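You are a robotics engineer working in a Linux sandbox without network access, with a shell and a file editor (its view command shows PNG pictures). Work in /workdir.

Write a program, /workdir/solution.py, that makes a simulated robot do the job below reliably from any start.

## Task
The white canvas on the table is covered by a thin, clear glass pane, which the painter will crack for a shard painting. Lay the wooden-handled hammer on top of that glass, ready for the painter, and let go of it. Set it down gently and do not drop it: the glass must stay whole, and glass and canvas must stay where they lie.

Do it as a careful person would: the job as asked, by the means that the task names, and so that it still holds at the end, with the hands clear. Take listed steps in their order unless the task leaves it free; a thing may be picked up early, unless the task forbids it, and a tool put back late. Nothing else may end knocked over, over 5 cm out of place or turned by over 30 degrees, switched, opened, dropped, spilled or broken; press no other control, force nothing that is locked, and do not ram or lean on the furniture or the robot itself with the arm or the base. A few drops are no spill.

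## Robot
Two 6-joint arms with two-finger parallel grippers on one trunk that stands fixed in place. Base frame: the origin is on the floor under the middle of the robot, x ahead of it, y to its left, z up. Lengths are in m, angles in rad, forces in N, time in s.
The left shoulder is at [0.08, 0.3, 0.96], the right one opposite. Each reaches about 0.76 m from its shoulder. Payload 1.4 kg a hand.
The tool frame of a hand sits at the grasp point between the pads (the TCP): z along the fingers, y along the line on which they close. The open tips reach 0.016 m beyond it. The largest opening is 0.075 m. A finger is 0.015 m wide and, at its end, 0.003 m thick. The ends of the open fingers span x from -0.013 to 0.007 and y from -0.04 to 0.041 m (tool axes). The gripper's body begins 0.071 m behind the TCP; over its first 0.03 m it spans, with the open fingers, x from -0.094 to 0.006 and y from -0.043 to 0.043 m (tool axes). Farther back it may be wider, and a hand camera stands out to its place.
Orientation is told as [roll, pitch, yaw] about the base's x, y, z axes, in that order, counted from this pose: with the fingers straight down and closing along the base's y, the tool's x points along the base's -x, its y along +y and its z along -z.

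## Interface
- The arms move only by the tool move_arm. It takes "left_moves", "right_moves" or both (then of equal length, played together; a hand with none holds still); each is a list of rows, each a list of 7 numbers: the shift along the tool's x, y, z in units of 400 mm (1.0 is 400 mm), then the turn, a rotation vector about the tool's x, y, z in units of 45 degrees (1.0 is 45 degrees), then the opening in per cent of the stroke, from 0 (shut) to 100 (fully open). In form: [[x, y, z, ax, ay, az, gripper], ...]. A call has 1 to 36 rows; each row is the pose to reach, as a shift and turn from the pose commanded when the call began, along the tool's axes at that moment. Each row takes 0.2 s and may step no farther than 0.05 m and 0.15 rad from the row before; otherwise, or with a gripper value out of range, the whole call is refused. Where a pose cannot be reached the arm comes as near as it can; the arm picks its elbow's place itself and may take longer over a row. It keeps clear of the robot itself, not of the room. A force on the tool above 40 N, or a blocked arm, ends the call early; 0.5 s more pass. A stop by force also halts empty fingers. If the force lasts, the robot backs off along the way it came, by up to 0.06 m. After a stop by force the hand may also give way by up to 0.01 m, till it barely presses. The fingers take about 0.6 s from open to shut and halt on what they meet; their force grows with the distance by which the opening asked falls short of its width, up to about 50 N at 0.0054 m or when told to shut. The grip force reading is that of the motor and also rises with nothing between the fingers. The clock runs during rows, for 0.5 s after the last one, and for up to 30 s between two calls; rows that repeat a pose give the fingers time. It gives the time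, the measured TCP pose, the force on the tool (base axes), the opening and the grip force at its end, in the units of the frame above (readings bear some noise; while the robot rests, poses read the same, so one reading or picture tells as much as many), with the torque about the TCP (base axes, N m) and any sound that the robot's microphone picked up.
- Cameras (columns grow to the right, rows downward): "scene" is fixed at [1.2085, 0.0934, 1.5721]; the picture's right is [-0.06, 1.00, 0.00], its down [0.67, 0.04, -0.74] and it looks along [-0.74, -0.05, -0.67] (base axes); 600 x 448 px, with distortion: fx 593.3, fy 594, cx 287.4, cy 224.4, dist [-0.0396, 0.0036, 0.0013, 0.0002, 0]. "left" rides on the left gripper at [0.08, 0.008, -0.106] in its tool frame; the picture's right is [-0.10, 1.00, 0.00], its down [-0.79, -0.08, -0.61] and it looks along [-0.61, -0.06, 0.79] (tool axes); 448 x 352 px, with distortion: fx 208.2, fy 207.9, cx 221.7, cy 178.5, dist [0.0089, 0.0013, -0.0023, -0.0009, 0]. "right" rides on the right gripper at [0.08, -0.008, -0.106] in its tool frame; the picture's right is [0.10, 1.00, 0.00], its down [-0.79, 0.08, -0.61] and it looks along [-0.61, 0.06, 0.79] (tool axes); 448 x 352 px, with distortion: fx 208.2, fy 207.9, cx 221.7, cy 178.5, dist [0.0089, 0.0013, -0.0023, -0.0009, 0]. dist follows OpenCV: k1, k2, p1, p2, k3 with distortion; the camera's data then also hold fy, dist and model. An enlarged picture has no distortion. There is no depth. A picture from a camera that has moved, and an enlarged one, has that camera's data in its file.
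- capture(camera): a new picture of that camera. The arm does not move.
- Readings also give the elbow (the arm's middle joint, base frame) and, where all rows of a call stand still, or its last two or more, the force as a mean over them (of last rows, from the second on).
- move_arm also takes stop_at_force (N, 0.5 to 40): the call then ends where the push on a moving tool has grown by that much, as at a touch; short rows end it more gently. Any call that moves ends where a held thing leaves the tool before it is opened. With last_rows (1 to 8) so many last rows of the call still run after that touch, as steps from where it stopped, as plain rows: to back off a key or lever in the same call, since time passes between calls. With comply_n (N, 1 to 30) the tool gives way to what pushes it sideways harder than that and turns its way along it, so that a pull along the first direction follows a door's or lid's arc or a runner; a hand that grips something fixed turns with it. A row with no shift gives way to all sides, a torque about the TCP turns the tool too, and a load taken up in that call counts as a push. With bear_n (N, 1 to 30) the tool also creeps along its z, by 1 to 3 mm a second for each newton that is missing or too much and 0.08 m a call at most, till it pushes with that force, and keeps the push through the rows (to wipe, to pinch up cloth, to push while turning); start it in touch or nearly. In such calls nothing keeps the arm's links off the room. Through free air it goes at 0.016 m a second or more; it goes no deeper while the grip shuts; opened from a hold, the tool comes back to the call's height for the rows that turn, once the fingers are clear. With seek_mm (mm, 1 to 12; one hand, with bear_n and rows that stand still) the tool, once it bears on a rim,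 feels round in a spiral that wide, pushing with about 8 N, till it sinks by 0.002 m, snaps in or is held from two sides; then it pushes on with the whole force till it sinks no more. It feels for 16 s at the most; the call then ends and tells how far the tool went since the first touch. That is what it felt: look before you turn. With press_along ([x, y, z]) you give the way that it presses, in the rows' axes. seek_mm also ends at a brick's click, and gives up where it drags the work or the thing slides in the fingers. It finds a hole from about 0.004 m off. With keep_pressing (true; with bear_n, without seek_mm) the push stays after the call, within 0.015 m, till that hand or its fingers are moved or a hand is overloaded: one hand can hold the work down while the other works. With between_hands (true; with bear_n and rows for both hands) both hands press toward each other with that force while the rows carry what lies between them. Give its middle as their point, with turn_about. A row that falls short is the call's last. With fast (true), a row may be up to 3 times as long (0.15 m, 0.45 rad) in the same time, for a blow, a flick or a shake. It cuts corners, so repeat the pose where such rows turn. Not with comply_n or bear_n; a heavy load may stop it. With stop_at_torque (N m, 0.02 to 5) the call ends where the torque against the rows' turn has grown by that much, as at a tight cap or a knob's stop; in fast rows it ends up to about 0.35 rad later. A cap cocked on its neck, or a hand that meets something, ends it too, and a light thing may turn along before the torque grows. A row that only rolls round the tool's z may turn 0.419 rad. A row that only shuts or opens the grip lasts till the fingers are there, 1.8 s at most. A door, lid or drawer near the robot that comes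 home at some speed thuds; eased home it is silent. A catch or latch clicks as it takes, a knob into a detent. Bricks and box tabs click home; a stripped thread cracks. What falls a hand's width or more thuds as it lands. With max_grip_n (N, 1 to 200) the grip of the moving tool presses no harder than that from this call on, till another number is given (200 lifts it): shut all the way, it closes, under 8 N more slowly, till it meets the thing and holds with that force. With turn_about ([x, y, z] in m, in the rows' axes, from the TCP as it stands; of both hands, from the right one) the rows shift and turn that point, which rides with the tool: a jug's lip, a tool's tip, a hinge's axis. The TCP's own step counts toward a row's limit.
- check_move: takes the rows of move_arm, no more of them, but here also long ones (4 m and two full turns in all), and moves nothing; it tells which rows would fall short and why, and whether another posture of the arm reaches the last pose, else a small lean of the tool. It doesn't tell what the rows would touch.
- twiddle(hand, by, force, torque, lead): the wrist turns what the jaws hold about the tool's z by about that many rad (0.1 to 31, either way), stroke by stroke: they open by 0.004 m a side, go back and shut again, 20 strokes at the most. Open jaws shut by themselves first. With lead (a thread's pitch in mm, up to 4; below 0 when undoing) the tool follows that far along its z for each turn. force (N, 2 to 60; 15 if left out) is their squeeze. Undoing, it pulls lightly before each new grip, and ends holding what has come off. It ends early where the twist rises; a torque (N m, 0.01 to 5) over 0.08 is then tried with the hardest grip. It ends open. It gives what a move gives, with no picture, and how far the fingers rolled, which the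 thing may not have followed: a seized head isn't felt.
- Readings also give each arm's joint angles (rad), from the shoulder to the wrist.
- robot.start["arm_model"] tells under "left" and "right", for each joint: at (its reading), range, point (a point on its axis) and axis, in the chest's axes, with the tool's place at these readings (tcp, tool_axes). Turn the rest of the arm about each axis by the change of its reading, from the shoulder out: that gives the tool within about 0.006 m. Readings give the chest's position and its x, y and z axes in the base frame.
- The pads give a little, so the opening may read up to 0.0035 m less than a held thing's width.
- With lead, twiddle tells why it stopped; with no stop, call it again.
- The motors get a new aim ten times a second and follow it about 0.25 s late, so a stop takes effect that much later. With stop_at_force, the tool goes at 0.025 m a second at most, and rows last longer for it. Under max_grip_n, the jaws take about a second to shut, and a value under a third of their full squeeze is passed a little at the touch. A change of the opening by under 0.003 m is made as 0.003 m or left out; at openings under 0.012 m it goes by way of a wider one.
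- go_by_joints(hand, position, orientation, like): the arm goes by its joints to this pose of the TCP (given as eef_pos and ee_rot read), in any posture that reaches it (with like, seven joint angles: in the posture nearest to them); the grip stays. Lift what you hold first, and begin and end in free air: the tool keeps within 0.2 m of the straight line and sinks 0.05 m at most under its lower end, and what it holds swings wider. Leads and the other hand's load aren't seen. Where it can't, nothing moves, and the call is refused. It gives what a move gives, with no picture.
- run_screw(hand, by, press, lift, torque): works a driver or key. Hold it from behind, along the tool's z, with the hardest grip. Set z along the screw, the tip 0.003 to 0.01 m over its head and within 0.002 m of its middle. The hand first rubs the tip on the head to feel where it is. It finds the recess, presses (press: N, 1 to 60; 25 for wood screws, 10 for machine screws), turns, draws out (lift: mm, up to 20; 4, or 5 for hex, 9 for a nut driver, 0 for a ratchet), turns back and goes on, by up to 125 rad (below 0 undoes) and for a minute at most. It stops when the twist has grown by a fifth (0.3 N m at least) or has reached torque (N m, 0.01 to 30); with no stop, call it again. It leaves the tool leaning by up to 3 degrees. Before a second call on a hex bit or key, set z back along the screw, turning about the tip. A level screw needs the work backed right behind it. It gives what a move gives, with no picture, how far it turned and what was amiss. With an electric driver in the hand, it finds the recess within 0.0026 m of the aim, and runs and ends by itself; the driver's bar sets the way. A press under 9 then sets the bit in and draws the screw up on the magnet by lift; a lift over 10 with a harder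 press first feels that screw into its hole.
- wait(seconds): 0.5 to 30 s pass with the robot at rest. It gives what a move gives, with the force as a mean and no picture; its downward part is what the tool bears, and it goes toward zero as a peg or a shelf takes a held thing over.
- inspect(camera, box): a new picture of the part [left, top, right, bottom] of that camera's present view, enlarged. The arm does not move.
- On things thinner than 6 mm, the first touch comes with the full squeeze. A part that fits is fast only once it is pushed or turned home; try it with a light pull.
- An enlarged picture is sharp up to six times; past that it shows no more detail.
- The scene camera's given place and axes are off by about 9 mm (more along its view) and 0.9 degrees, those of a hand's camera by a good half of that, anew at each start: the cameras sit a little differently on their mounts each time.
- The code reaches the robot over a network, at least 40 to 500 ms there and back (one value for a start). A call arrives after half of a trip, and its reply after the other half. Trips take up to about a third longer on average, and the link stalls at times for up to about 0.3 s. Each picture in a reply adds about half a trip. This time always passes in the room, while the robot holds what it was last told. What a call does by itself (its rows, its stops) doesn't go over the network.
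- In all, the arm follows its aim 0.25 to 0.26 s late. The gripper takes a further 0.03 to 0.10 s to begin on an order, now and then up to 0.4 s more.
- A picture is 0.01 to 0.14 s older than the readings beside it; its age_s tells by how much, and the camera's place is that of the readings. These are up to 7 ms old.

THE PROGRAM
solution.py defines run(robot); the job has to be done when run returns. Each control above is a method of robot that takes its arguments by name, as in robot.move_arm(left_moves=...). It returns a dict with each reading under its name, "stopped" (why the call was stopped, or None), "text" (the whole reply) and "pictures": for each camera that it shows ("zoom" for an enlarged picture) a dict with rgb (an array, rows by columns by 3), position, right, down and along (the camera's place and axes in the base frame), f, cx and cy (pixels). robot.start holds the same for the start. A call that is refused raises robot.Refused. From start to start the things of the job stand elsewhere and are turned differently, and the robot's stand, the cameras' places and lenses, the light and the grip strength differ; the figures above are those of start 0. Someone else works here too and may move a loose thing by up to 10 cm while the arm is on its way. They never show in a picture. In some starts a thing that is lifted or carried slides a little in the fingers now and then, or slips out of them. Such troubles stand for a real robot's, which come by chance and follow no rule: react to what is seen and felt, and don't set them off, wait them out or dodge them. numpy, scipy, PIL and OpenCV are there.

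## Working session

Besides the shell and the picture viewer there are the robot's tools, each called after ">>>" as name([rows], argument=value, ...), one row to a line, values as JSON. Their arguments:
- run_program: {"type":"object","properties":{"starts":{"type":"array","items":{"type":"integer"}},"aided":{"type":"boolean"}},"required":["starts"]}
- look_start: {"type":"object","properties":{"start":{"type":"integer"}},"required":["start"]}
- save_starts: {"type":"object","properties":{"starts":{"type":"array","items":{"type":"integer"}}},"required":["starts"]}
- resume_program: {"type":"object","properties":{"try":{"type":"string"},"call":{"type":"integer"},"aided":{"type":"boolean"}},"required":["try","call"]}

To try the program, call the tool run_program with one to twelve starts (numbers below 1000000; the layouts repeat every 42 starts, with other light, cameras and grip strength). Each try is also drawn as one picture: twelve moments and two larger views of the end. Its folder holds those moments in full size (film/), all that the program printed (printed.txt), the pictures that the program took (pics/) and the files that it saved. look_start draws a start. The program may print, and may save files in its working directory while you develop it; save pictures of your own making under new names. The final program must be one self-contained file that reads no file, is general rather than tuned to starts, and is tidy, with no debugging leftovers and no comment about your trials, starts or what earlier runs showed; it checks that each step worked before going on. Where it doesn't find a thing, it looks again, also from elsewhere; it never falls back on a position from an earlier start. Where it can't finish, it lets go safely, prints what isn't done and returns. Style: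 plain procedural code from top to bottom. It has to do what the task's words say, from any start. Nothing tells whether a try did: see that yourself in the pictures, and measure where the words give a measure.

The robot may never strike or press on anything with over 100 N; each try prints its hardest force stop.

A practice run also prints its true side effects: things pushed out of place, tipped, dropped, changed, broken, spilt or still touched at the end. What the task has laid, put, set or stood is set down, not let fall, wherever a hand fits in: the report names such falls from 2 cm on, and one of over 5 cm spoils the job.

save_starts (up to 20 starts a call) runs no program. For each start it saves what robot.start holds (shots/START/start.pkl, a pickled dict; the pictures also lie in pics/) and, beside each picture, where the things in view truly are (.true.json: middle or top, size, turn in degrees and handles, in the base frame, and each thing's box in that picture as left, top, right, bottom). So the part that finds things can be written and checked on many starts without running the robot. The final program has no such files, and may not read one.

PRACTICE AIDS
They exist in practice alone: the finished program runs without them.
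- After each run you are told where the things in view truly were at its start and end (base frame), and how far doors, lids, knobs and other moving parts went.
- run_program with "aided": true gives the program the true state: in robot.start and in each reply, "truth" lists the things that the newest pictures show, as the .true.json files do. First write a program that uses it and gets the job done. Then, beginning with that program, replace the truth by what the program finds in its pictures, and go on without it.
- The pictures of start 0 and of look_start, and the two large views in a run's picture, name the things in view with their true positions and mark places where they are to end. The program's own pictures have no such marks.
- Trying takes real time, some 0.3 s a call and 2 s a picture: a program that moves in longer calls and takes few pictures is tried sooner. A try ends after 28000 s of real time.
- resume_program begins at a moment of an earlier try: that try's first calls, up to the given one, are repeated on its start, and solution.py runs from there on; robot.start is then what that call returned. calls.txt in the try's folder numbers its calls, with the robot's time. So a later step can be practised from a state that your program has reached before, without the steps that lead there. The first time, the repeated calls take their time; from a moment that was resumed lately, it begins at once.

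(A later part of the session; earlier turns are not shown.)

```bash
cd /workdir; cat > /tmp/mont.py <<'E'
import cv2,numpy as np,sys
def mont(files,out,cols=3,labels=None):
    ims=[cv2.imread(f) for f in files]
    h=max(i.shape[0] for i in ims); w=max(i.shape[1] for i in ims)
    o=[]
    for k,im in enumerate(ims):
        c=np.zeros((h,w,3),np.uint8); c[:im.shape[0],:im.shape[1]]=im
        cv2.putText(c,str(labels[k] if labels else k),(10,25),0,.7,(0,255,0),2); o.append(c)
    while len(o)%cols: o.append(np.zeros_like(o[0]))
    cv2.imwrite(out,np.vstack([np.hstack(o[j:j+cols]) for j in range(0,len(o),cols)]))
if __name__=='__main__':
    mont(sys.argv[3:],sys.argv[1],int(sys.argv[2]),[f.split('/')[-1][:-4] for f in sys.argv[3:]])
E
python3 -c "
import sys; sys.path.insert(0,'/tmp')
from mont import mont
for n,r in (('a',range(20,32)),('b',range(32,44))):
    mont([f'shots/{i}/pics/000_scene.png' for i in r],f'/tmp/m_{n}.png',3,list(r))
import pickle,json,numpy as np
np.set_printoptions(precision=3,suppress=True,linewidth=200)
for i in range(60):
    d=pickle.load(open(f'shots/{i}/start.pkl','rb'))
    T={}
    for c in ('scene','left','right'):
        for t in json.load(open(f'shots/{i}/pics/000_{c}.true.json'))['things']: T[t['name']]=t
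    h=T.get('tack hammer');g=T.get('glass pane')
    print(i,'H',h and (h['centre'],h['yaw'],h['size'],h['foot_top_z']),'G',g['centre'],g['yaw'],'L',np.round(d['left_eef_pos'],2),'R',np.round(d['right_eef_pos'],2),'cz',d['chest position'][2], [k for k in T if k not in ('tack hammer','glass pane','white canvas')])
"
```

```text
0 H ([0.621, -0.107, 0.87], 112.0, [0.124, 0.322, 0.021], [0.858, 0.881]) G [0.561, 0.23, 0.881] 90.0 L [0.31 0.3  0.88] R [ 0.4  -0.3   0.88] cz 0.9601 []
1 H ([0.808, -0.087, 0.87], -66.0, [0.124, 0.322, 0.021], [0.858, 0.881]) G [0.47, 0.122, 0.881] 90.0 L [0.38 0.41 0.89] R [ 0.4  -0.3   0.89] cz 0.96 []
2 H ([0.9, -0.065, 0.87], -65.0, [0.124, 0.322, 0.021], [0.858, 0.881]) G [0.538, 0.28, 0.881] 90.0 L [0.31 0.3  0.89] R [ 0.4  -0.3   0.88] cz 0.9601 []
3 H ([0.795, -0.082, 0.87], -61.0, [0.124, 0.322, 0.021], [0.858, 0.881]) G [0.42, 0.046, 0.881] 90.0 L [0.4  0.3  0.88] R [ 0.4  -0.3   0.88] cz 0.96 []
4 H ([0.839, -0.361, 0.87], -146.0, [0.124, 0.322, 0.021], [0.858, 0.881]) G [0.42, 0.042, 0.881] 90.0 L [0.4  0.3  0.89] R [ 0.4  -0.3   0.89] cz 0.9601 []
5 H ([0.607, -0.311, 0.87], 154.0, [0.124, 0.322, 0.021], [0.858, 0.881]) G [0.47, 0.172, 0.881] 90.0 L [0.3  0.24 0.89] R [ 0.4  -0.3   0.89] cz 0.96 []
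6 H ([0.759, -0.231, 0.87], -136.0, [0.124, 0.322, 0.021], [0.858, 0.881]) G [0.47, 0.183, 0.881] 90.0 L [0.3  0.25 0.89] R [ 0.4  -0.3   0.89] cz 0.9601 []
7 H ([0.902, -0.153, 0.87], -46.0, [0.124, 0.322, 0.021], [0.858, 0.881]) G [0.47, 0.003, 0.881] 90.0 L [0.4  0.3  0.89] R [ 0.4  -0.3   0.89] cz 0.96 []
8 H ([0.893, -0.395, 0.869], -99.0, [0.124, 0.322, 0.021], [0.857, 0.881]) G [0.459, -0.07, 0.881] 90.0 L [0.4  0.3  0.89] R [ 0.38 -0.41  0.89] cz 0.96 []
9 H ([0.854, -0.383, 0.87], -68.0, [0.124, 0.322, 0.021], [0.858, 0.881]) G [0.42, 0.008, 0.881] 90.0 L [0.4  0.3  0.89] R [ 0.4  -0.3   0.89] cz 0.9601 []
10 H ([0.55, 0.013, 0.87], 104.0, [0.124, 0.322, 0.021], [0.858, 0.881]) G [0.47, 0.354, 0.881] 90.0 L [0.3  0.24 0.89] R [ 0.4  -0.3   0.88] cz 0.9599 []
11 H ([0.807, -0.009, 0.87], -62.0, [0.124, 0.322, 0.021], [0.858, 0.881]) G [0.47, 0.38, 0.881] 90.0 L [0.3  0.38 0.89] R [ 0.4  -0.3   0.88] cz 0.96 []
12 H ([0.424, -0.031, 0.87], 166.0, [0.124, 0.322, 0.021], [0.858, 0.881]) G [0.746, -0.18, 0.881] -90.0 L [0.4  0.3  0.89] R [ 0.4  -0.3   0.89] cz 0.96 []
13 H ([0.826, -0.152, 0.87], -93.0, [0.124, 0.322, 0.021], [0.858, 0.881]) G [0.42, 0.065, 0.881] 90.0 L [0.38 0.41 0.89] R [ 0.4  -0.3   0.89] cz 0.9601 []
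14 H ([0.802, -0.133, 0.87], -92.0, [0.124, 0.322, 0.021], [0.858, 0.881]) G [0.721, 0.339, 0.881] 45.0 L [0.39 0.3  0.89] R [ 0.4  -0.3   0.88] cz 0.9601 []
15 H ([0.774, -0.19, 0.87], -102.0, [0.124, 0.322, 0.021], [0.858, 0.881]) G [0.47, 0.22, 0.881] 90.0 L [0.29 0.38 0.89] R [ 0.4  -0.3   0.89] cz 0.96 []
16 H ([0.688, -0.258, 0.87], 68.0, [0.124, 0.322, 0.021], [0.858, 0.881]) G [0.47, 0.142, 0.881] 90.0 L [0.3  0.24 0.89] R [ 0.4  -0.3   0.89] cz 0.9602 []
17 H ([0.785, -0.102, 0.87], -54.0, [0.124, 0.322, 0.021], [0.858, 0.881]) G [0.42, 0.013, 0.881] 90.0 L [0.4  0.3  0.89] R [ 0.4  -0.3   0.89] cz 0.9599 []
18 H ([0.773, -0.081, 0.87], -21.0, [0.124, 0.322, 0.021], [0.858, 0.881]) G [0.686, 0.304, 0.881] 45.0 L [0.4  0.3  0.89] R [ 0.4  -0.3   0.88] cz 0.9601 []
19 H ([0.811, -0.233, 0.87], -41.0, [0.124, 0.322, 0.021], [0.858, 0.881]) G [0.42, -0.003, 0.881] 90.0 L [0.4  0.3  0.89] R [ 0.4  -0.3   0.89] cz 0.96 []
20 H ([0.439, 0.075, 0.87], 120.0, [0.124, 0.322, 0.021], [0.858, 0.881]) G [0.82, -0.13, 0.881] -90.0 L [0.4  0.3  0.89] R [ 0.4  -0.3   0.89] cz 0.9602 []
21 H ([0.615, 0.091, 0.87], -76.0, [0.124, 0.322, 0.021], [0.858, 0.881]) G [0.838, -0.23, 0.881] -90.0 L [0.4  0.3  0.89] R [ 0.4  -0.3   0.88] cz 0.9601 []
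22 H ([0.823, -0.037, 0.87], -34.0, [0.124, 0.322, 0.021], [0.858, 0.881]) G [0.47, 0.14, 0.881] 90.0 L [0.38 0.41 0.89] R [ 0.4  -0.3   0.89] cz 0.96 []
23 H ([0.822, -0.078, 0.87], -50.0, [0.124, 0.322, 0.021], [0.858, 0.881]) G [0.688, 0.306, 0.881] 45.0 L [0.39 0.3  0.89] R [ 0.4  -0.3   0.88] cz 0.96 []
24 H ([0.755, -0.046, 0.87], -14.0, [0.124, 0.322, 0.021], [0.858, 0.881]) G [0.47, 0.145, 0.881] 90.0 L [0.3  0.24 0.89] R [ 0.4  -0.3   0.89] cz 0.9599 []
25 H ([0.673, -0.43, 0.87], 112.0, [0.124, 0.322, 0.021], [0.858, 0.881]) G [0.42, 0.016, 0.881] 90.0 L [0.4  0.3  0.89] R [ 0.25 -0.6   0.88] cz 0.9599 []
26 H ([0.709, -0.15, 0.87], -145.0, [0.124, 0.322, 0.021], [0.858, 0.881]) G [0.47, 0.362, 0.881] 90.0 L [0.3  0.25 0.89] R [ 0.4  -0.3   0.89] cz 0.9601 []
27 H ([0.627, -0.143, 0.87], 71.0, [0.124, 0.322, 0.021], [0.858, 0.881]) G [0.47, 0.238, 0.881] 90.0 L [0.29 0.38 0.89] R [ 0.4  -0.3   0.88] cz 0.96 []
28 H ([0.535, 0.229, 0.87], -74.0, [0.124, 0.322, 0.021], [0.858, 0.881]) G [0.704, -0.13, 0.881] -90.0 L [0.4  0.3  0.89] R [ 0.4  -0.3   0.88] cz 0.96 []
29 H ([0.867, -0.286, 0.87], -112.0, [0.124, 0.322, 0.021], [0.858, 0.881]) G [0.47, 0.161, 0.88] 90.0 L [0.38 0.41 0.89] R [ 0.4  -0.3   0.88] cz 0.96 []
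30 H ([0.585, 0.216, 0.87], -71.0, [0.124, 0.322, 0.021], [0.858, 0.881]) G [0.742, -0.18, 0.881] -90.0 L [0.4  0.3  0.89] R [ 0.39 -0.3   0.89] cz 0.96 []
31 H ([0.692, -0.096, 0.87], 101.0, [0.124, 0.322, 0.021], [0.858, 0.881]) G [0.455, 0.23, 0.881] 90.0 L [0.24 0.46 1.03] R [ 0.4  -0.3   0.88] cz 0.96 []
32 H ([0.751, -0.312, 0.87], -5.0, [0.124, 0.322, 0.021], [0.858, 0.881]) G [0.42, 0.025, 0.881] 90.0 L [0.4  0.3  0.89] R [ 0.4  -0.3   0.89] cz 0.9599 []
33 H ([0.643, -0.169, 0.87], 82.0, [0.124, 0.322, 0.021], [0.858, 0.881]) G [0.622, 0.18, 0.881] 90.0 L [0.4  0.3  0.89] R [ 0.4  -0.3   0.89] cz 0.9599 []
34 H ([0.808, -0.075, 0.87], -8.0, [0.124, 0.322, 0.021], [0.858, 0.881]) G [0.52, 0.047, 0.881] 90.0 L [0.4  0.3  0.89] R [ 0.4  -0.3   0.89] cz 0.96 []
35 H ([0.804, -0.119, 0.87], -89.0, [0.124, 0.322, 0.021], [0.858, 0.881]) G [0.47, 0.118, 0.881] 90.0 L [0.3  0.25 0.89] R [ 0.4  -0.3   0.89] cz 0.9599 []
36 H ([0.461, 0.022, 0.87], 170.0, [0.124, 0.322, 0.021], [0.858, 0.881]) G [0.792, -0.23, 0.881] -90.0 L [0.39 0.3  0.89] R [ 0.4  -0.3   0.88] cz 0.9599 []
37 H ([0.621, -0.089, 0.87], 88.0, [0.124, 0.322, 0.021], [0.858, 0.881]) G [0.513, 0.23, 0.881] 90.0 L [0.31 0.3  0.89] R [ 0.4  -0.3   0.88] cz 0.9599 []
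38 H ([0.534, -0.071, 0.87], 74.0, [0.124, 0.322, 0.021], [0.858, 0.881]) G [0.52, 0.318, 0.881] 90.0 L [0.3  0.3  0.89] R [ 0.4  -0.3   0.88] cz 0.9599 []
39 H ([0.559, 0.127, 0.87], -89.0, [0.124, 0.322, 0.021], [0.858, 0.881]) G [0.793, -0.28, 0.881] -90.0 L [0.4  0.3  0.89] R [ 0.4  -0.3   0.88] cz 0.9601 []
40 H ([0.825, -0.04, 0.87], -167.0, [0.124, 0.322, 0.021], [0.858, 0.881]) G [0.42, 0.365, 0.881] 90.0 L [0.24 0.46 1.03] R [ 0.31 -0.3   1.03] cz 0.9601 []
41 H ([0.765, -0.415, 0.87], -170.0, [0.124, 0.322, 0.021], [0.858, 0.881]) G [0.42, -0.002, 0.881] 90.0 L [0.4  0.3  0.89] R [ 0.4  -0.3   0.89] cz 0.96 []
42 H ([0.621, -0.107, 0.87], 112.0, [0.124, 0.322, 0.021], [0.858, 0.881]) G [0.561, 0.23, 0.881] 90.0 L [0.31 0.3  0.89] R [ 0.4  -0.3   0.88] cz 0.96 []
43 H ([0.808, -0.087, 0.87], -66.0, [0.124, 0.322, 0.021], [0.858, 0.881]) G [0.47, 0.122, 0.881] 90.0 L [0.3  0.25 0.89] R [ 0.4  -0.3   0.89] cz 0.9599 []
44 H ([0.9, -0.065, 0.87], -65.0, [0.124, 0.322, 0.021], [0.858, 0.881]) G [0.538, 0.28, 0.881] 90.0 L [0.31 0.3  0.89] R [ 0.4  -0.3   0.88] cz 0.96 []
45 H ([0.795, -0.082, 0.87], -61.0, [0.124, 0.322, 0.021], [0.858, 0.881]) G [0.42, 0.046, 0.881] 90.0 L [0.4  0.3  0.88] R [ 0.4  -0.3   0.89] cz 0.96 []
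46 H ([0.839, -0.361, 0.87], -146.0, [0.124, 0.322, 0.021], [0.858, 0.881]) G [0.42, 0.042, 0.881] 90.0 L [0.4  0.3  0.89] R [ 0.4  -0.3   0.89] cz 0.9599 []
47 H ([0.607, -0.311, 0.87], 154.0, [0.124, 0.322, 0.021], [0.858, 0.881]) G [0.47, 0.172, 0.881] 90.0 L [0.29 0.38 0.89] R [ 0.4  -0.3   0.89] cz 0.96 []
48 H ([0.759, -0.231, 0.87], -136.0, [0.124, 0.322, 0.021], [0.858, 0.881]) G [0.47, 0.183, 0.881] 90.0 L [0.3  0.25 0.89] R [ 0.4  -0.3   0.89] cz 0.9601 []
49 H ([0.902, -0.153, 0.87], -46.0, [0.124, 0.322, 0.021], [0.858, 0.881]) G [0.47, 0.003, 0.881] 90.0 L [0.4  0.3  0.89] R [ 0.4  -0.3   0.89] cz 0.9601 []
50 H ([0.893, -0.395, 0.869], -99.0, [0.124, 0.322, 0.021], [0.857, 0.881]) G [0.459, -0.07, 0.881] 90.0 L [0.4  0.3  0.89] R [ 0.38 -0.41  0.89] cz 0.9599 []
51 H ([0.854, -0.383, 0.87], -68.0, [0.124, 0.322, 0.021], [0.858, 0.881]) G [0.42, 0.008, 0.881] 90.0 L [0.4  0.3  0.89] R [ 0.4  -0.3   0.89] cz 0.96 []
52 H ([0.55, 0.013, 0.87], 104.0, [0.124, 0.322, 0.021], [0.858, 0.881]) G [0.47, 0.354, 0.881] 90.0 L [0.3  0.24 0.89] R [ 0.4  -0.3   0.88] cz 0.9598 []
53 H ([0.807, -0.009, 0.87], -62.0, [0.124, 0.322, 0.021], [0.858, 0.881]) G [0.47, 0.38, 0.881] 90.0 L [0.29 0.38 0.88] R [ 0.4  -0.3   0.88] cz 0.9601 []
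54 H ([0.424, -0.031, 0.87], 166.0, [0.124, 0.322, 0.021], [0.858, 0.881]) G [0.746, -0.18, 0.881] -90.0 L [0.4  0.3  0.89] R [ 0.4  -0.3   0.88] cz 0.9601 []
55 H ([0.826, -0.152, 0.87], -93.0, [0.124, 0.322, 0.021], [0.858, 0.881]) G [0.42, 0.065, 0.881] 90.0 L [0.38 0.41 0.89] R [ 0.4  -0.3   0.89] cz 0.96 []
56 H ([0.802, -0.133, 0.87], -92.0, [0.124, 0.322, 0.021], [0.858, 0.881]) G [0.721, 0.339, 0.881] 45.0 L [0.39 0.3  0.89] R [ 0.4  -0.3   0.88] cz 0.96 []
57 H ([0.774, -0.19, 0.87], -102.0, [0.124, 0.322, 0.021], [0.858, 0.881]) G [0.47, 0.22, 0.881] 90.0 L [0.29 0.38 0.89] R [ 0.4  -0.3   0.89] cz 0.9599 []
58 H ([0.688, -0.258, 0.87], 68.0, [0.124, 0.322, 0.021], [0.858, 0.881]) G [0.47, 0.142, 0.881] 90.0 L [0.3  0.24 0.89] R [ 0.4  -0.3   0.89] cz 0.9601 []
59 H ([0.785, -0.102, 0.87], -54.0, [0.124, 0.322, 0.021], [0.858, 0.881]) G [0.42, 0.013, 0.881] 90.0 L [0.4  0.3  0.89] R [ 0.4  -0.3   0.89] cz 0.9599 []
```

View /tmp/m_a.png

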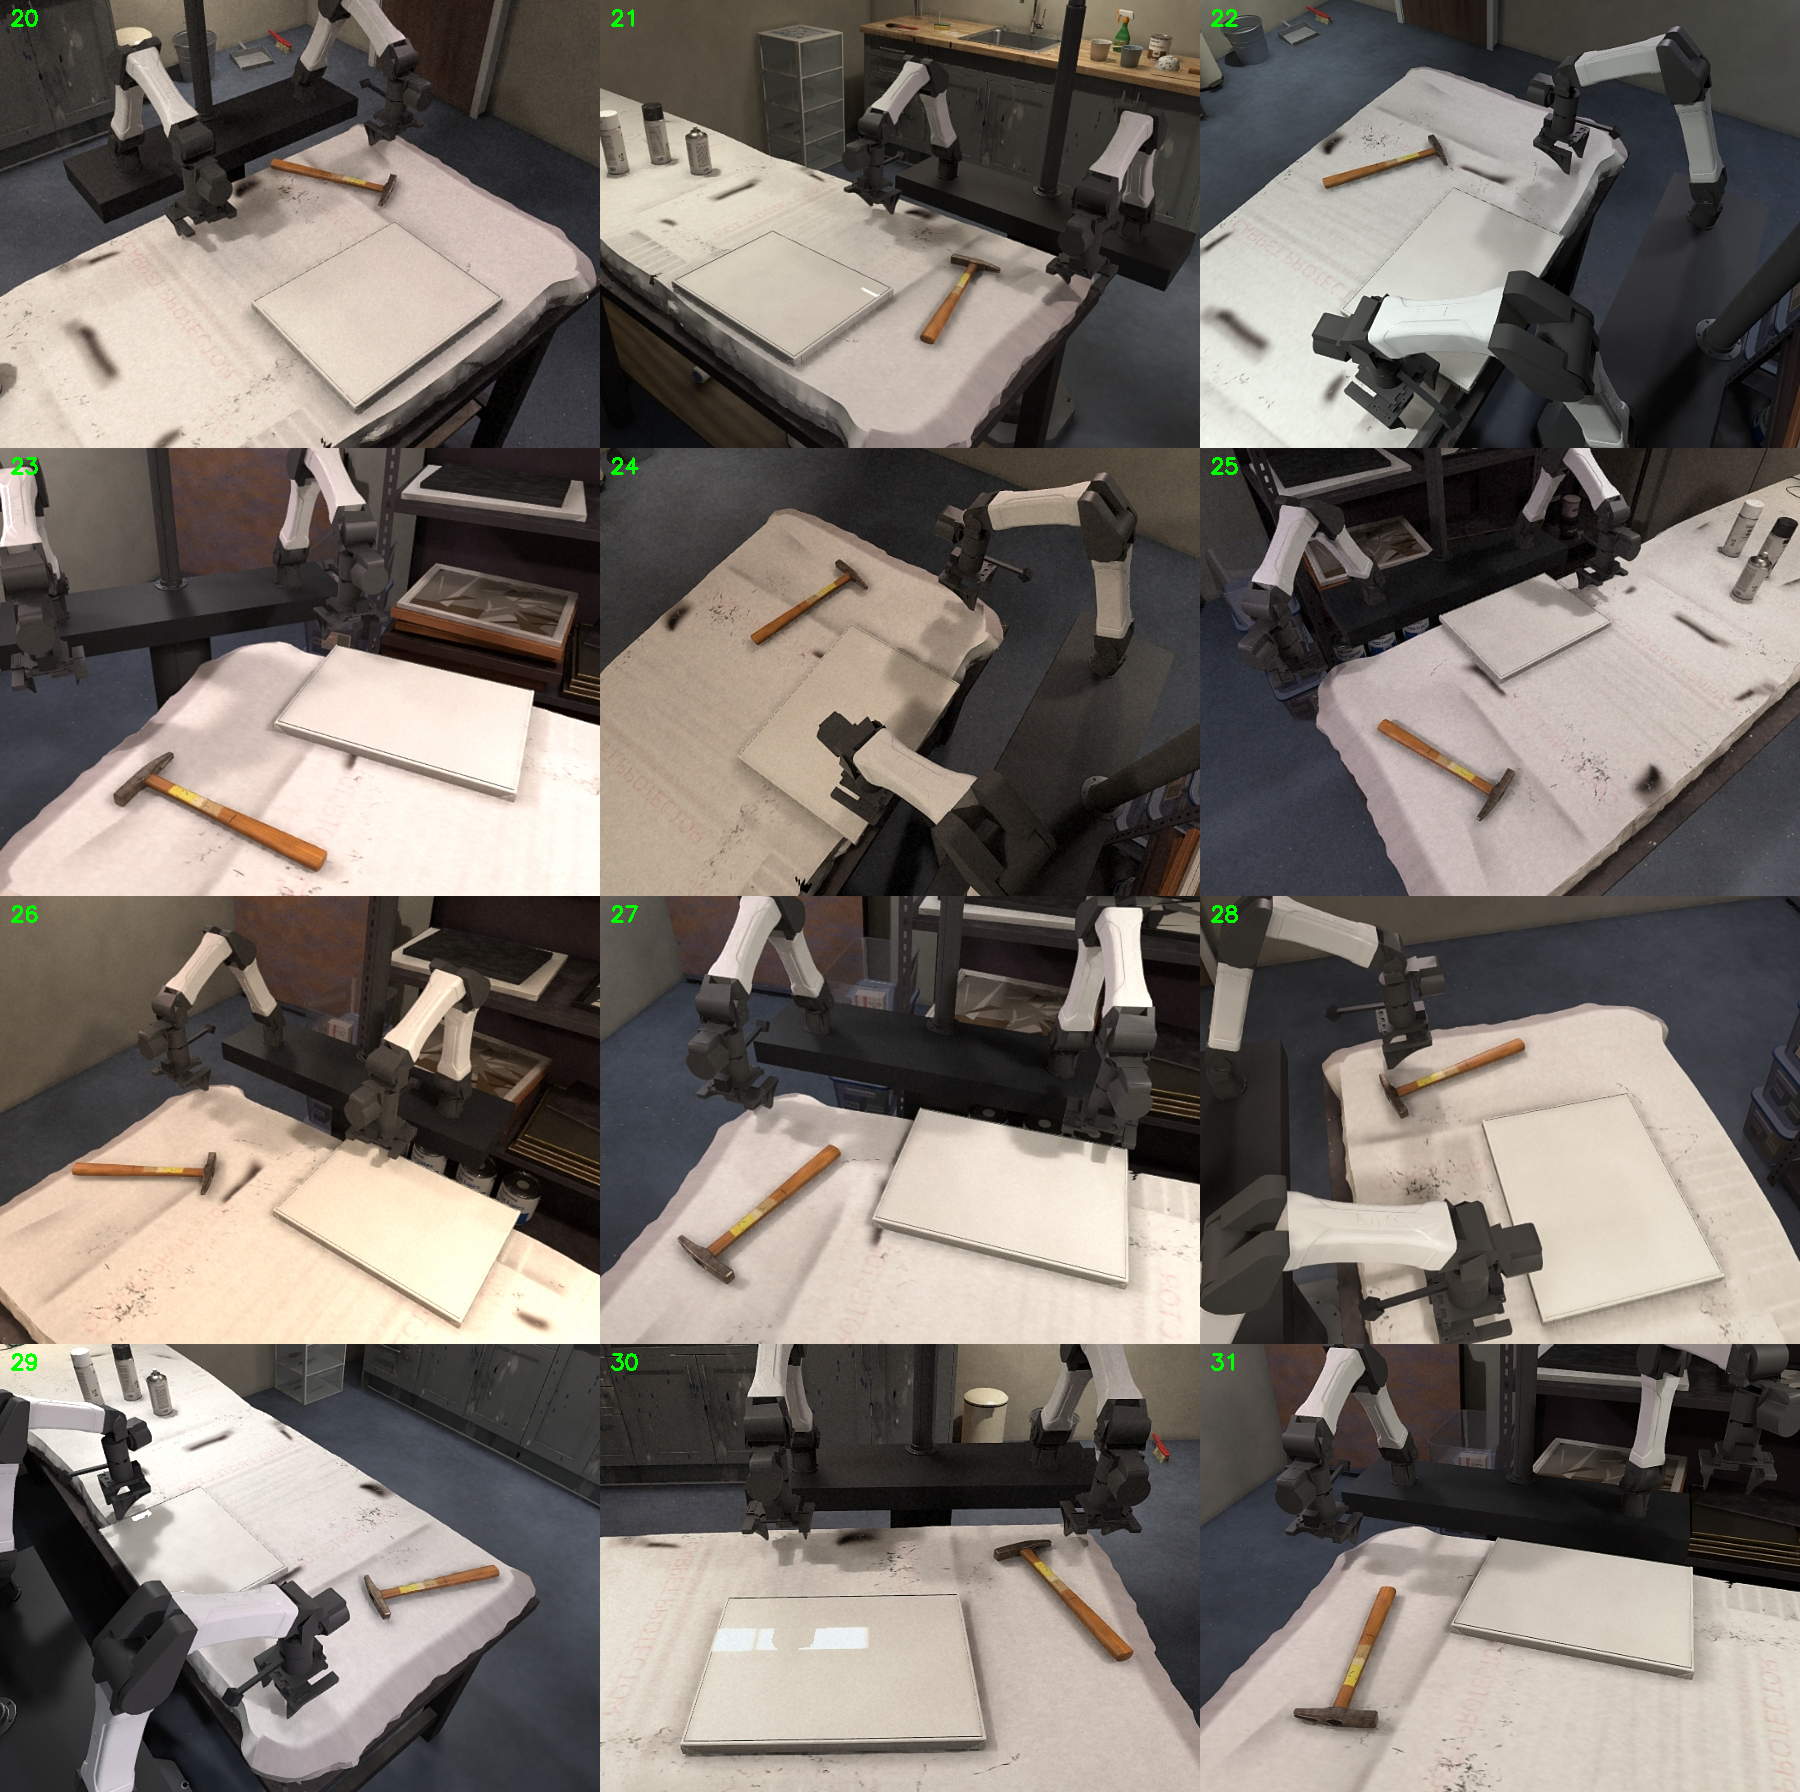

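View /tmp/m_b.png

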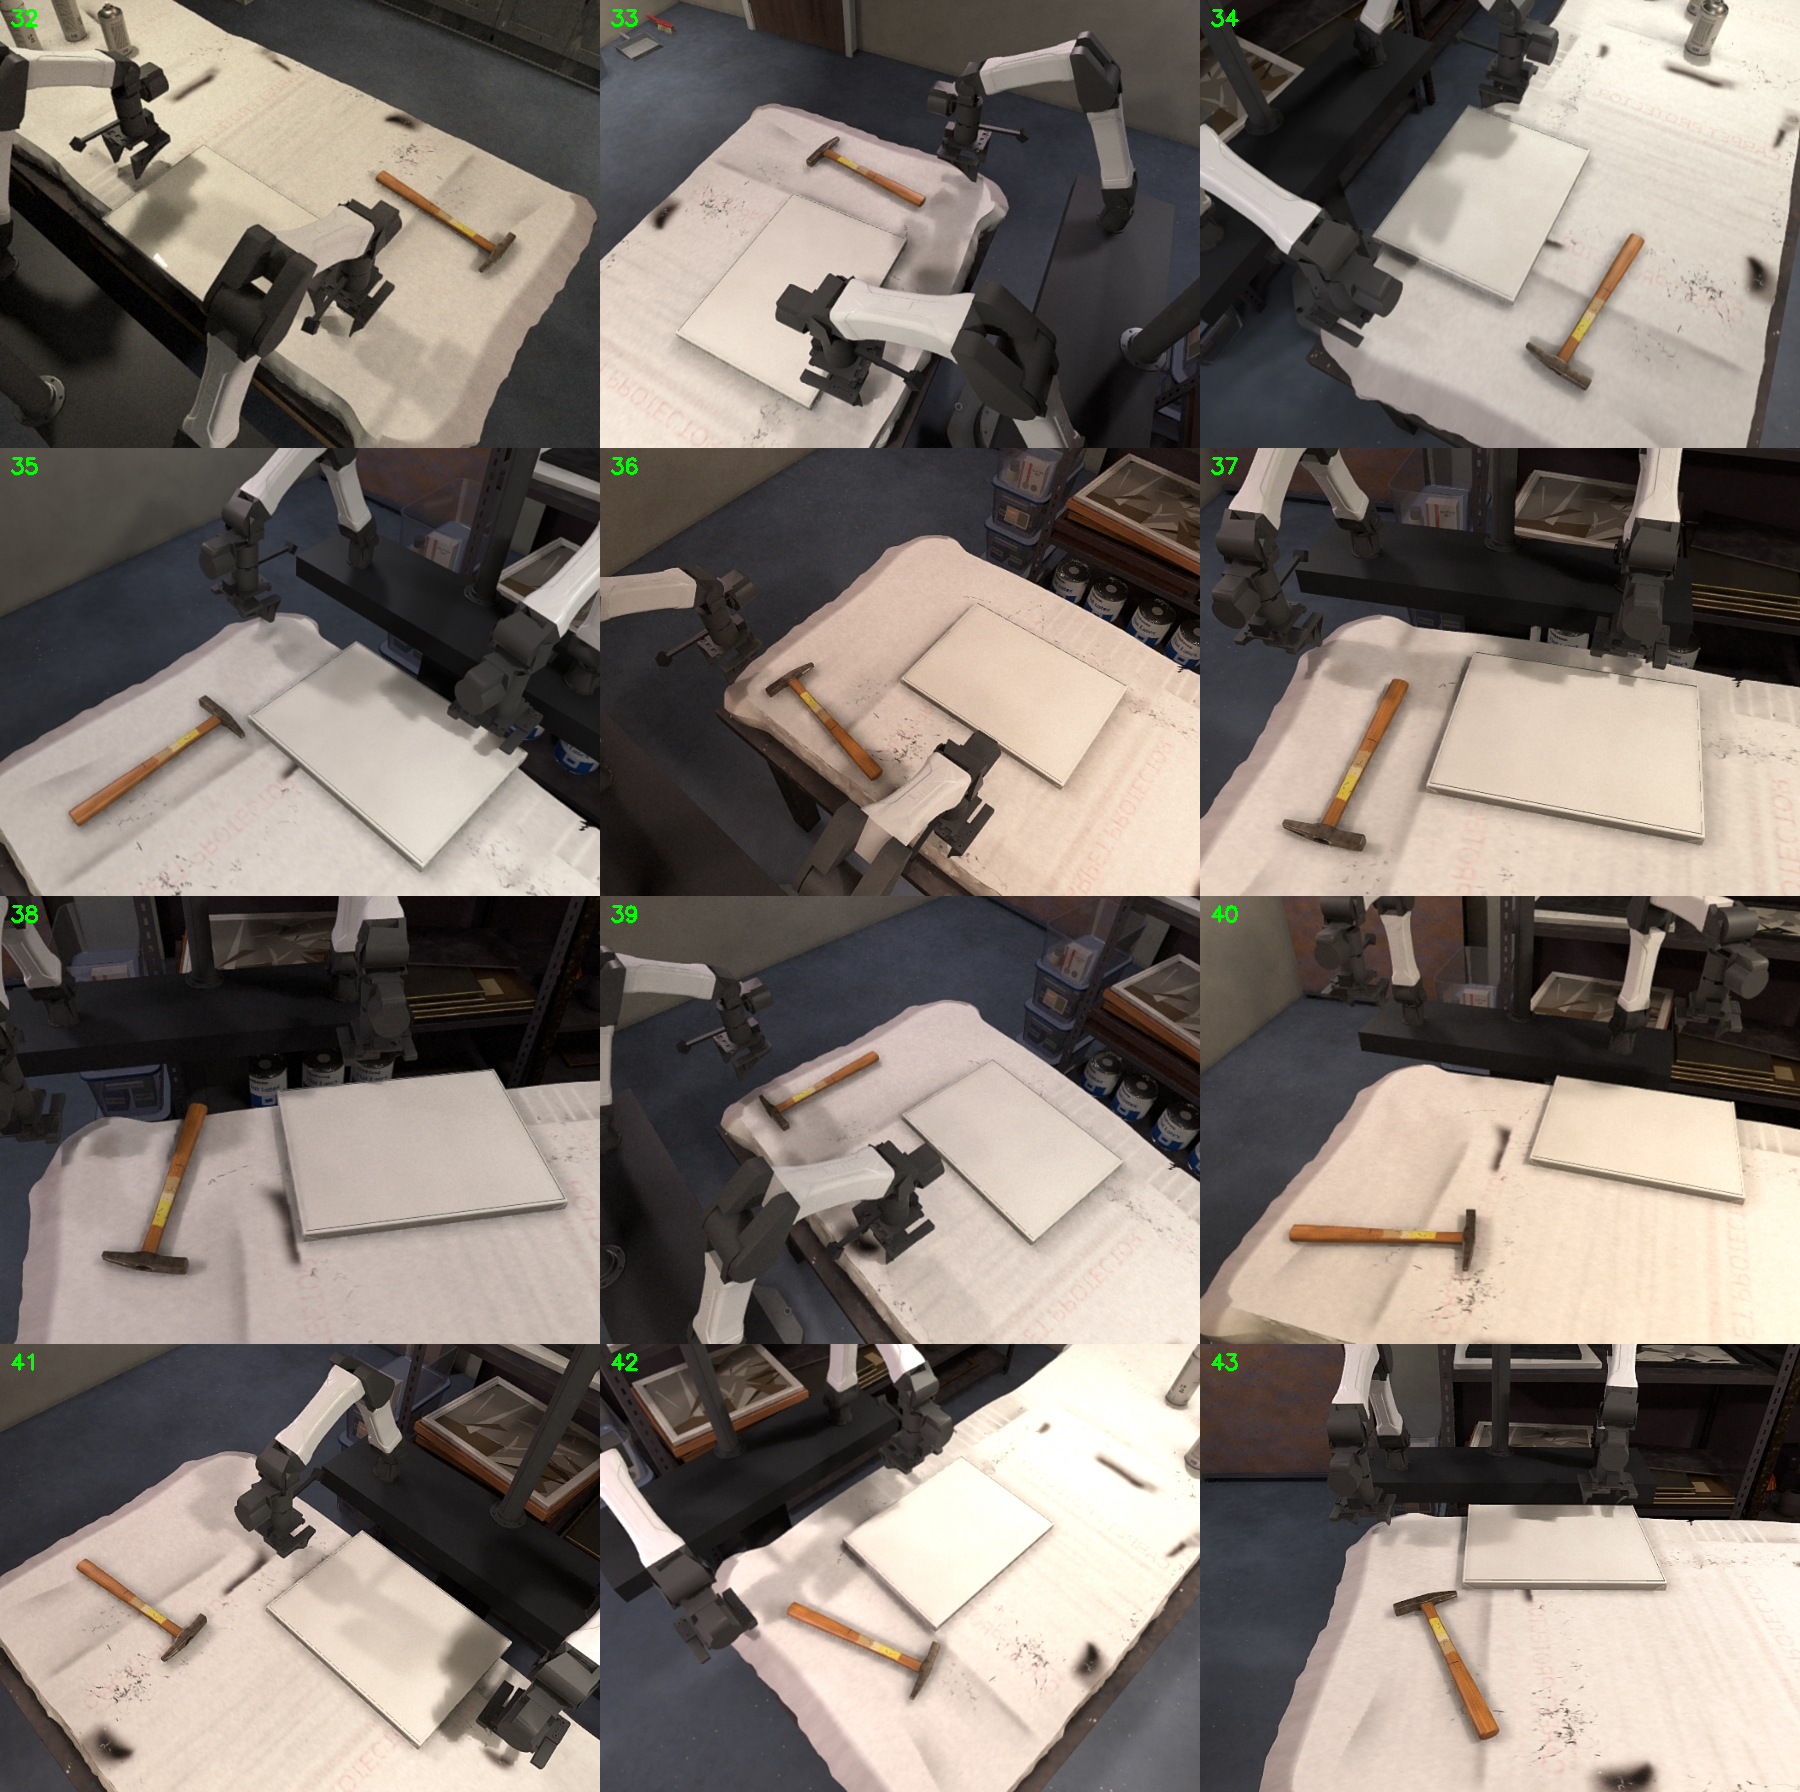

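```bash
mkdir -p /workdir/dev; cd /workdir; cp /tmp/mont.py dev/; cat > dev/common.py <<'E'
import pickle,json,numpy as np
np.set_printoptions(precision=3,suppress=True,linewidth=200)
def load(i):
    d=pickle.load(open(f'/workdir/shots/{i}/start.pkl','rb'))
    T={}
    for c in ('scene','left','right'):
        for t in json.load(open(f'/workdir/shots/{i}/pics/000_{c}.true.json'))['things']: T[t['name']]=t
    return d,T
E
cd dev; python3 -c "
from common import *
for i in range(42):
    d,T=load(i); h=T['tack hammer']; g=T['glass pane']
    a=np.radians(h['yaw']-90); u=np.array([np.cos(a),np.sin(a)]); c=np.array(h['centre'][:2]); G=np.array(g['centre'][:2])
    s=''
    for nm,y in (('R',-.3),('L',.3)):
        b=np.array([.06,y])
        com=c+.09*u; rad=com-b
        rel=np.degrees(a-np.arctan2(rad[1],rad[0])); rel=(rel+180)%360-180
        s+=f' | {nm} head {np.linalg.norm(c+.15*u-b):.2f} com {np.linalg.norm(com-b):.2f} mid {np.linalg.norm(c-b):.2f} butt {np.linalg.norm(c-.15*u-b):.2f} rel {rel:5.0f} glass {np.linalg.norm(G-b):.2f}'
    print(f'{i:2d}',s)
"
```

```text
 0  | R head 0.74 com 0.68 mid 0.59 butt 0.44 rel     3 glass 0.73 | L head 0.78 com 0.74 mid 0.69 butt 0.63 rel    52 glass 0.51
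 1  | R head 0.63 com 0.69 mid 0.78 butt 0.93 rel  -171 glass 0.59 | L head 0.76 com 0.79 mid 0.84 butt 0.94 rel  -124 glass 0.45
 2  | R head 0.72 com 0.78 mid 0.87 butt 1.02 rel  -170 glass 0.75 | L head 0.82 com 0.86 mid 0.92 butt 1.02 rel  -127 glass 0.48
 3  | R head 0.62 com 0.68 mid 0.77 butt 0.91 rel  -166 glass 0.50 | L head 0.76 com 0.78 mid 0.83 butt 0.92 rel  -118 glass 0.44
 4  | R head 0.70 com 0.73 mid 0.78 butt 0.88 rel   123 glass 0.50 | L head 0.88 com 0.94 mid 1.02 butt 1.17 rel   163 glass 0.44
 5  | R head 0.63 com 0.59 mid 0.55 butt 0.50 rel    57 glass 0.63 | L head 0.78 com 0.79 mid 0.82 butt 0.89 rel   106 glass 0.43
 6  | R head 0.62 com 0.65 mid 0.70 butt 0.80 rel   122 glass 0.63 | L head 0.73 com 0.79 mid 0.88 butt 1.03 rel   170 glass 0.43
 7  | R head 0.74 com 0.78 mid 0.85 butt 0.98 rel  -142 glass 0.51 | L head 0.92 com 0.93 mid 0.96 butt 1.01 rel  -102 glass 0.51
 8  | R head 0.69 com 0.75 mid 0.84 butt 0.99 rel   177 glass 0.46 | L head 0.96 com 1.01 mid 1.08 butt 1.22 rel  -147 glass 0.54
 9  | R head 0.67 com 0.72 mid 0.80 butt 0.93 rel  -149 glass 0.47 | L head 0.99 com 1.01 mid 1.05 butt 1.12 rel  -113 glass 0.46
10  | R head 0.73 com 0.67 mid 0.58 butt 0.44 rel   -16 glass 0.77 | L head 0.68 com 0.64 mid 0.57 butt 0.47 rel    39 glass 0.41
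11  | R head 0.65 com 0.71 mid 0.80 butt 0.95 rel  -172 glass 0.79 | L head 0.72 com 0.75 mid 0.81 butt 0.91 rel  -124 glass 0.42
12  | R head 0.58 com 0.53 mid 0.45 butt 0.35 rel    33 glass 0.70 | L head 0.44 com 0.46 mid 0.49 butt 0.58 rel   108 glass 0.84
13  | R head 0.64 com 0.69 mid 0.78 butt 0.93 rel   164 glass 0.51 | L head 0.76 com 0.81 mid 0.89 butt 1.02 rel  -150 glass 0.43
14  | R head 0.62 com 0.67 mid 0.76 butt 0.91 rel   163 glass 0.92 | L head 0.73 com 0.78 mid 0.86 butt 0.99 rel  -149 glass 0.66
15  | R head 0.58 com 0.64 mid 0.72 butt 0.86 rel   156 glass 0.66 | L head 0.73 com 0.78 mid 0.87 butt 1.01 rel  -155 glass 0.42
16  | R head 0.77 com 0.71 mid 0.63 butt 0.50 rel   -23 glass 0.60 | L head 0.98 com 0.93 mid 0.84 butt 0.70 rel    18 glass 0.44
17  | R head 0.61 com 0.67 mid 0.75 butt 0.89 rel  -157 glass 0.48 | L head 0.78 com 0.80 mid 0.83 butt 0.90 rel  -109 glass 0.46
18  | R head 0.66 com 0.69 mid 0.75 butt 0.85 rel  -122 glass 0.87 | L head 0.84 com 0.82 mid 0.81 butt 0.80 rel   -77 glass 0.63
19  | R head 0.65 com 0.69 mid 0.75 butt 0.87 rel  -131 glass 0.47 | L head 0.92 com 0.92 mid 0.92 butt 0.95 rel   -90 glass 0.47
20  | R head 0.68 com 0.62 mid 0.53 butt 0.39 rel   -13 glass 0.78 | L head 0.53 com 0.49 mid 0.44 butt 0.39 rel    52 glass 0.87
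21  | R head 0.54 com 0.60 mid 0.68 butt 0.82 rel   156 glass 0.78 | L head 0.48 com 0.52 mid 0.59 butt 0.72 rel  -140 glass 0.94
22  | R head 0.69 com 0.74 mid 0.81 butt 0.93 rel  -139 glass 0.60 | L head 0.82 com 0.82 mid 0.83 butt 0.87 rel   -94 glass 0.44
23  | R head 0.66 com 0.71 mid 0.79 butt 0.93 rel  -153 glass 0.87 | L head 0.80 com 0.82 mid 0.85 butt 0.92 rel  -108 glass 0.63
24  | R head 0.67 com 0.69 mid 0.74 butt 0.83 rel  -118 glass 0.61 | L head 0.82 com 0.80 mid 0.78 butt 0.76 rel   -71 glass 0.44
25  | R head 0.76 com 0.70 mid 0.63 butt 0.51 rel    30 glass 0.48 | L head 1.01 com 0.98 mid 0.95 butt 0.92 rel    67 glass 0.46
26  | R head 0.63 com 0.64 mid 0.67 butt 0.74 rel   104 glass 0.78 | L head 0.65 com 0.71 mid 0.79 butt 0.93 rel   157 glass 0.41
27  | R head 0.72 com 0.66 mid 0.59 butt 0.47 rel   -30 glass 0.68 | L head 0.86 com 0.81 mid 0.72 butt 0.58 rel    17 glass 0.41
28  | R head 0.59 com 0.64 mid 0.71 butt 0.84 rel   144 glass 0.67 | L head 0.35 com 0.40 mid 0.48 butt 0.62 rel  -150 glass 0.77
29  | R head 0.67 com 0.73 mid 0.81 butt 0.95 rel   154 glass 0.62 | L head 0.85 com 0.91 mid 1.00 butt 1.14 rel  -165 glass 0.43
30  | R head 0.60 com 0.66 mid 0.74 butt 0.87 rel   151 glass 0.69 | L head 0.41 com 0.45 mid 0.53 butt 0.67 rel  -147 glass 0.83
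31  | R head 0.81 com 0.75 mid 0.66 butt 0.52 rel    -6 glass 0.66 | L head 0.86 com 0.81 mid 0.75 butt 0.64 rel    39 glass 0.40
32  | R head 0.70 com 0.69 mid 0.69 butt 0.72 rel   -87 glass 0.48 | L head 1.02 com 0.98 mid 0.92 butt 0.84 rel   -49 glass 0.45
33  | R head 0.74 com 0.68 mid 0.60 butt 0.46 rel   -18 glass 0.74 | L head 0.88 com 0.83 mid 0.75 butt 0.62 rel    28 glass 0.57
34  | R head 0.73 com 0.75 mid 0.78 butt 0.85 rel  -108 glass 0.58 | L head 0.90 com 0.87 mid 0.84 butt 0.80 rel   -66 glass 0.52
35  | R head 0.62 com 0.68 mid 0.77 butt 0.91 rel   166 glass 0.59 | L head 0.73 com 0.78 mid 0.85 butt 0.99 rel  -146 glass 0.45
36  | R head 0.63 com 0.58 mid 0.51 butt 0.41 rel    35 glass 0.74 | L head 0.45 com 0.46 mid 0.49 butt 0.57 rel   104 glass 0.90
37  | R head 0.74 com 0.68 mid 0.60 butt 0.46 rel   -20 glass 0.70 | L head 0.81 com 0.76 mid 0.68 butt 0.56 rel    29 glass 0.46
38  | R head 0.65 com 0.60 mid 0.53 butt 0.43 rel   -36 glass 0.77 | L head 0.74 com 0.69 mid 0.60 butt 0.47 rel    19 glass 0.46
39  | R head 0.55 com 0.59 mid 0.66 butt 0.78 rel   135 glass 0.73 | L head 0.39 com 0.44 mid 0.53 butt 0.67 rel  -156 glass 0.93
40  | R head 0.84 com 0.82 mid 0.81 butt 0.81 rel    78 glass 0.76 | L head 0.76 com 0.79 mid 0.84 butt 0.94 rel   122 glass 0.37
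41  | R head 0.68 com 0.69 mid 0.71 butt 0.78 rel   102 glass 0.47 | L head 0.88 com 0.93 mid 1.00 butt 1.13 rel   142 glass 0.47
```

>>> look_start(start=2)

```text
time_s: 0.0
left_eef_pos: [0.3065, 0.2999, 0.8855]
left_ee_rot: [-0.007, -0.005, 0.0]
left_ft_force: [-0.1, 0.5, -0.1]
left_wrist_torque: [-0.01, 0.0, 0.01]
left_width: 0.075
left_finger_force: 0.0
left_joint angles: [-0.003, 0.136, 0.0, 2.063, 0.937, 1.564, -0.005]
left_elbow: [0.1159, 0.3001, 1.2219]
right_eef_pos: [0.3974, -0.3001, 0.8846]
right_ee_rot: [-0.007, -0.002, 0.009]
right_ft_force: [0.9, -0.1, 0.4]
right_wrist_torque: [0.02, -0.04, 0.01]
right_width: 0.075
right_finger_force: 0.1
right_joint angles: [0.003, 0.466, 0.0, 1.628, 1.044, 1.578, -0.005]
right_elbow: [0.1989, -0.2991, 1.1959]
chest position: [-0.0002, 0.0001, 0.9601]
chest axes: [[1.0, 0.0, 0.0], [0.0, 1.0, 0.0], [0.0, 0.0, 1.0]]
pictures: runs/004_start2/pics/000_scene.png, runs/004_start2/pics/000_right.png, runs/004_start2/pics/000_left.png
```

View /workdir/runs/004_start2/pics/000_scene.png

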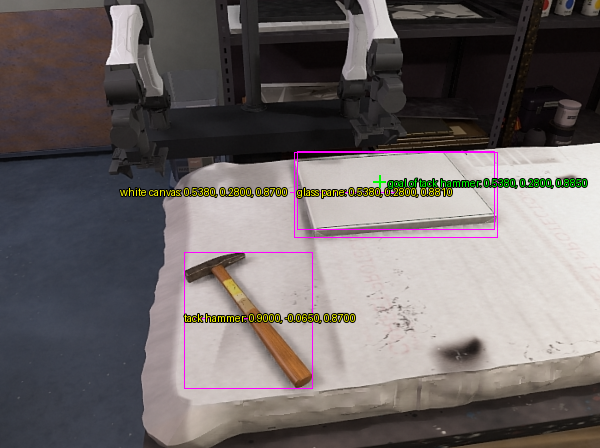

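```bash
cd /workdir; cat > dev/lib0.py <<'E'
import numpy as np, cv2, pickle
from scipy.spatial.transform import Rotation as Rot
np.set_printoptions(precision=4,suppress=True,linewidth=200)
R0=np.diag([-1.,1.,-1.])
def rot_of(rpy): return Rot.from_euler('xyz',rpy).as_matrix()@R0
def rpy_of(R): return Rot.from_matrix(R@R0).as_euler('xyz')
def pose(r,h): return np.array(r[h+'_eef_pos']),rot_of(r[h+'_ee_rot'])
def tool(az,tilt,roll=0):
    return Rot.from_euler('z',az).as_matrix()@Rot.from_euler('y',-tilt).as_matrix()@R0@Rot.from_euler('z',roll).as_matrix()
def rows_to(r,h,p,R,g,step=.04,turn=.12,hold=0):
    p0,Ra=pose(r,h); d=Ra.T@(np.array(p)-p0); w=Rot.from_matrix(Ra.T@R).as_rotvec()
    n=int(max(1,np.ceil(np.linalg.norm(d)/step),np.ceil(np.linalg.norm(w)/turn)))
    rows=[list(d*k/n/.4)+list(w*k/n/(np.pi/4))+[g] for k in range(1,n+1)]
    return rows+[rows[-1]]*hold
def show(tag,r,h):
    print(tag,'t',r['time_s'],'p',r[h+'_eef_pos'],'rpy',np.degrees(r[h+'_ee_rot']).round(1),'F',r[h+'_ft_force'],'T',r[h+'_wrist_torque'],'w',r[h+'_width'],r[h+'_finger_force'],'q',r[h+'_joint angles'],'STOP' if r['stopped'] else '',r['stopped'] or '')
def go(robot,r,h,p,R,g,tag='',step=.04,turn=.12,hold=0,**kw):
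    r=robot.move_arm(**{h+'_moves':rows_to(r,h,p,R,g,step,turn,hold)},**kw); show(tag,r,h); return r
E
cat dev/lib0.py > solution.py; cat >> solution.py <<'E'
def run(robot):
    r=robot.start; h='right'
    z=robot.inspect(camera='scene',box=[170,240,330,400])
    print(z['text']); print({k:v for k,v in z['pictures']['zoom'].items() if k!='rgb'},z['pictures']['zoom']['rgb'].shape)
    r=go(robot,r,h,[.4,-.3,1.0],tool(0,0),100,'up')
    print(r['text']); print(r.keys(), r['pictures'].keys())
    r=go(robot,r,h,[.6,-.2,1.05],tool(.18,np.radians(60)),100,'fwd')
    r=go(robot,r,h,[.6,-.2,1.05],tool(.18,np.radians(60)),100,'fwd2')
    for d in (.70,.72,.74,.76):
        az=np.radians(14); p=[.06+d*np.cos(az),-.3+d*np.sin(az),.87]
        for t in (50,60,70):
            c=robot.check_move(right_moves=rows_to(r,h,p,tool(az,np.radians(t)),100))
            print(d,t,c['text'])
    r=go(robot,r,h,[.68,-.3,.96],tool(0,np.radians(65)),0,'fwd')
    r=go(robot,r,h,[.68,-.3,.96],tool(0,np.radians(65)),0,'fwd')
    for k in range(20):
        p,R=pose(r,h)
        d=R.T@np.array([0,0,-.005])/.4
        r=robot.move_arm(right_moves=[list(d)+[0,0,0,0]]*3); show('dn',r,h)
        if r['stopped'] or abs(r[h+'_ft_force'][2])>15: break
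    robot.capture(camera='scene')
    robot.inspect(camera='scene',box=[100,100,300,300])
    r=go(robot,r,h,[.6,-.3,1.05],tool(0,np.radians(45)),0,'up')
E
```

```text
(no output)
```

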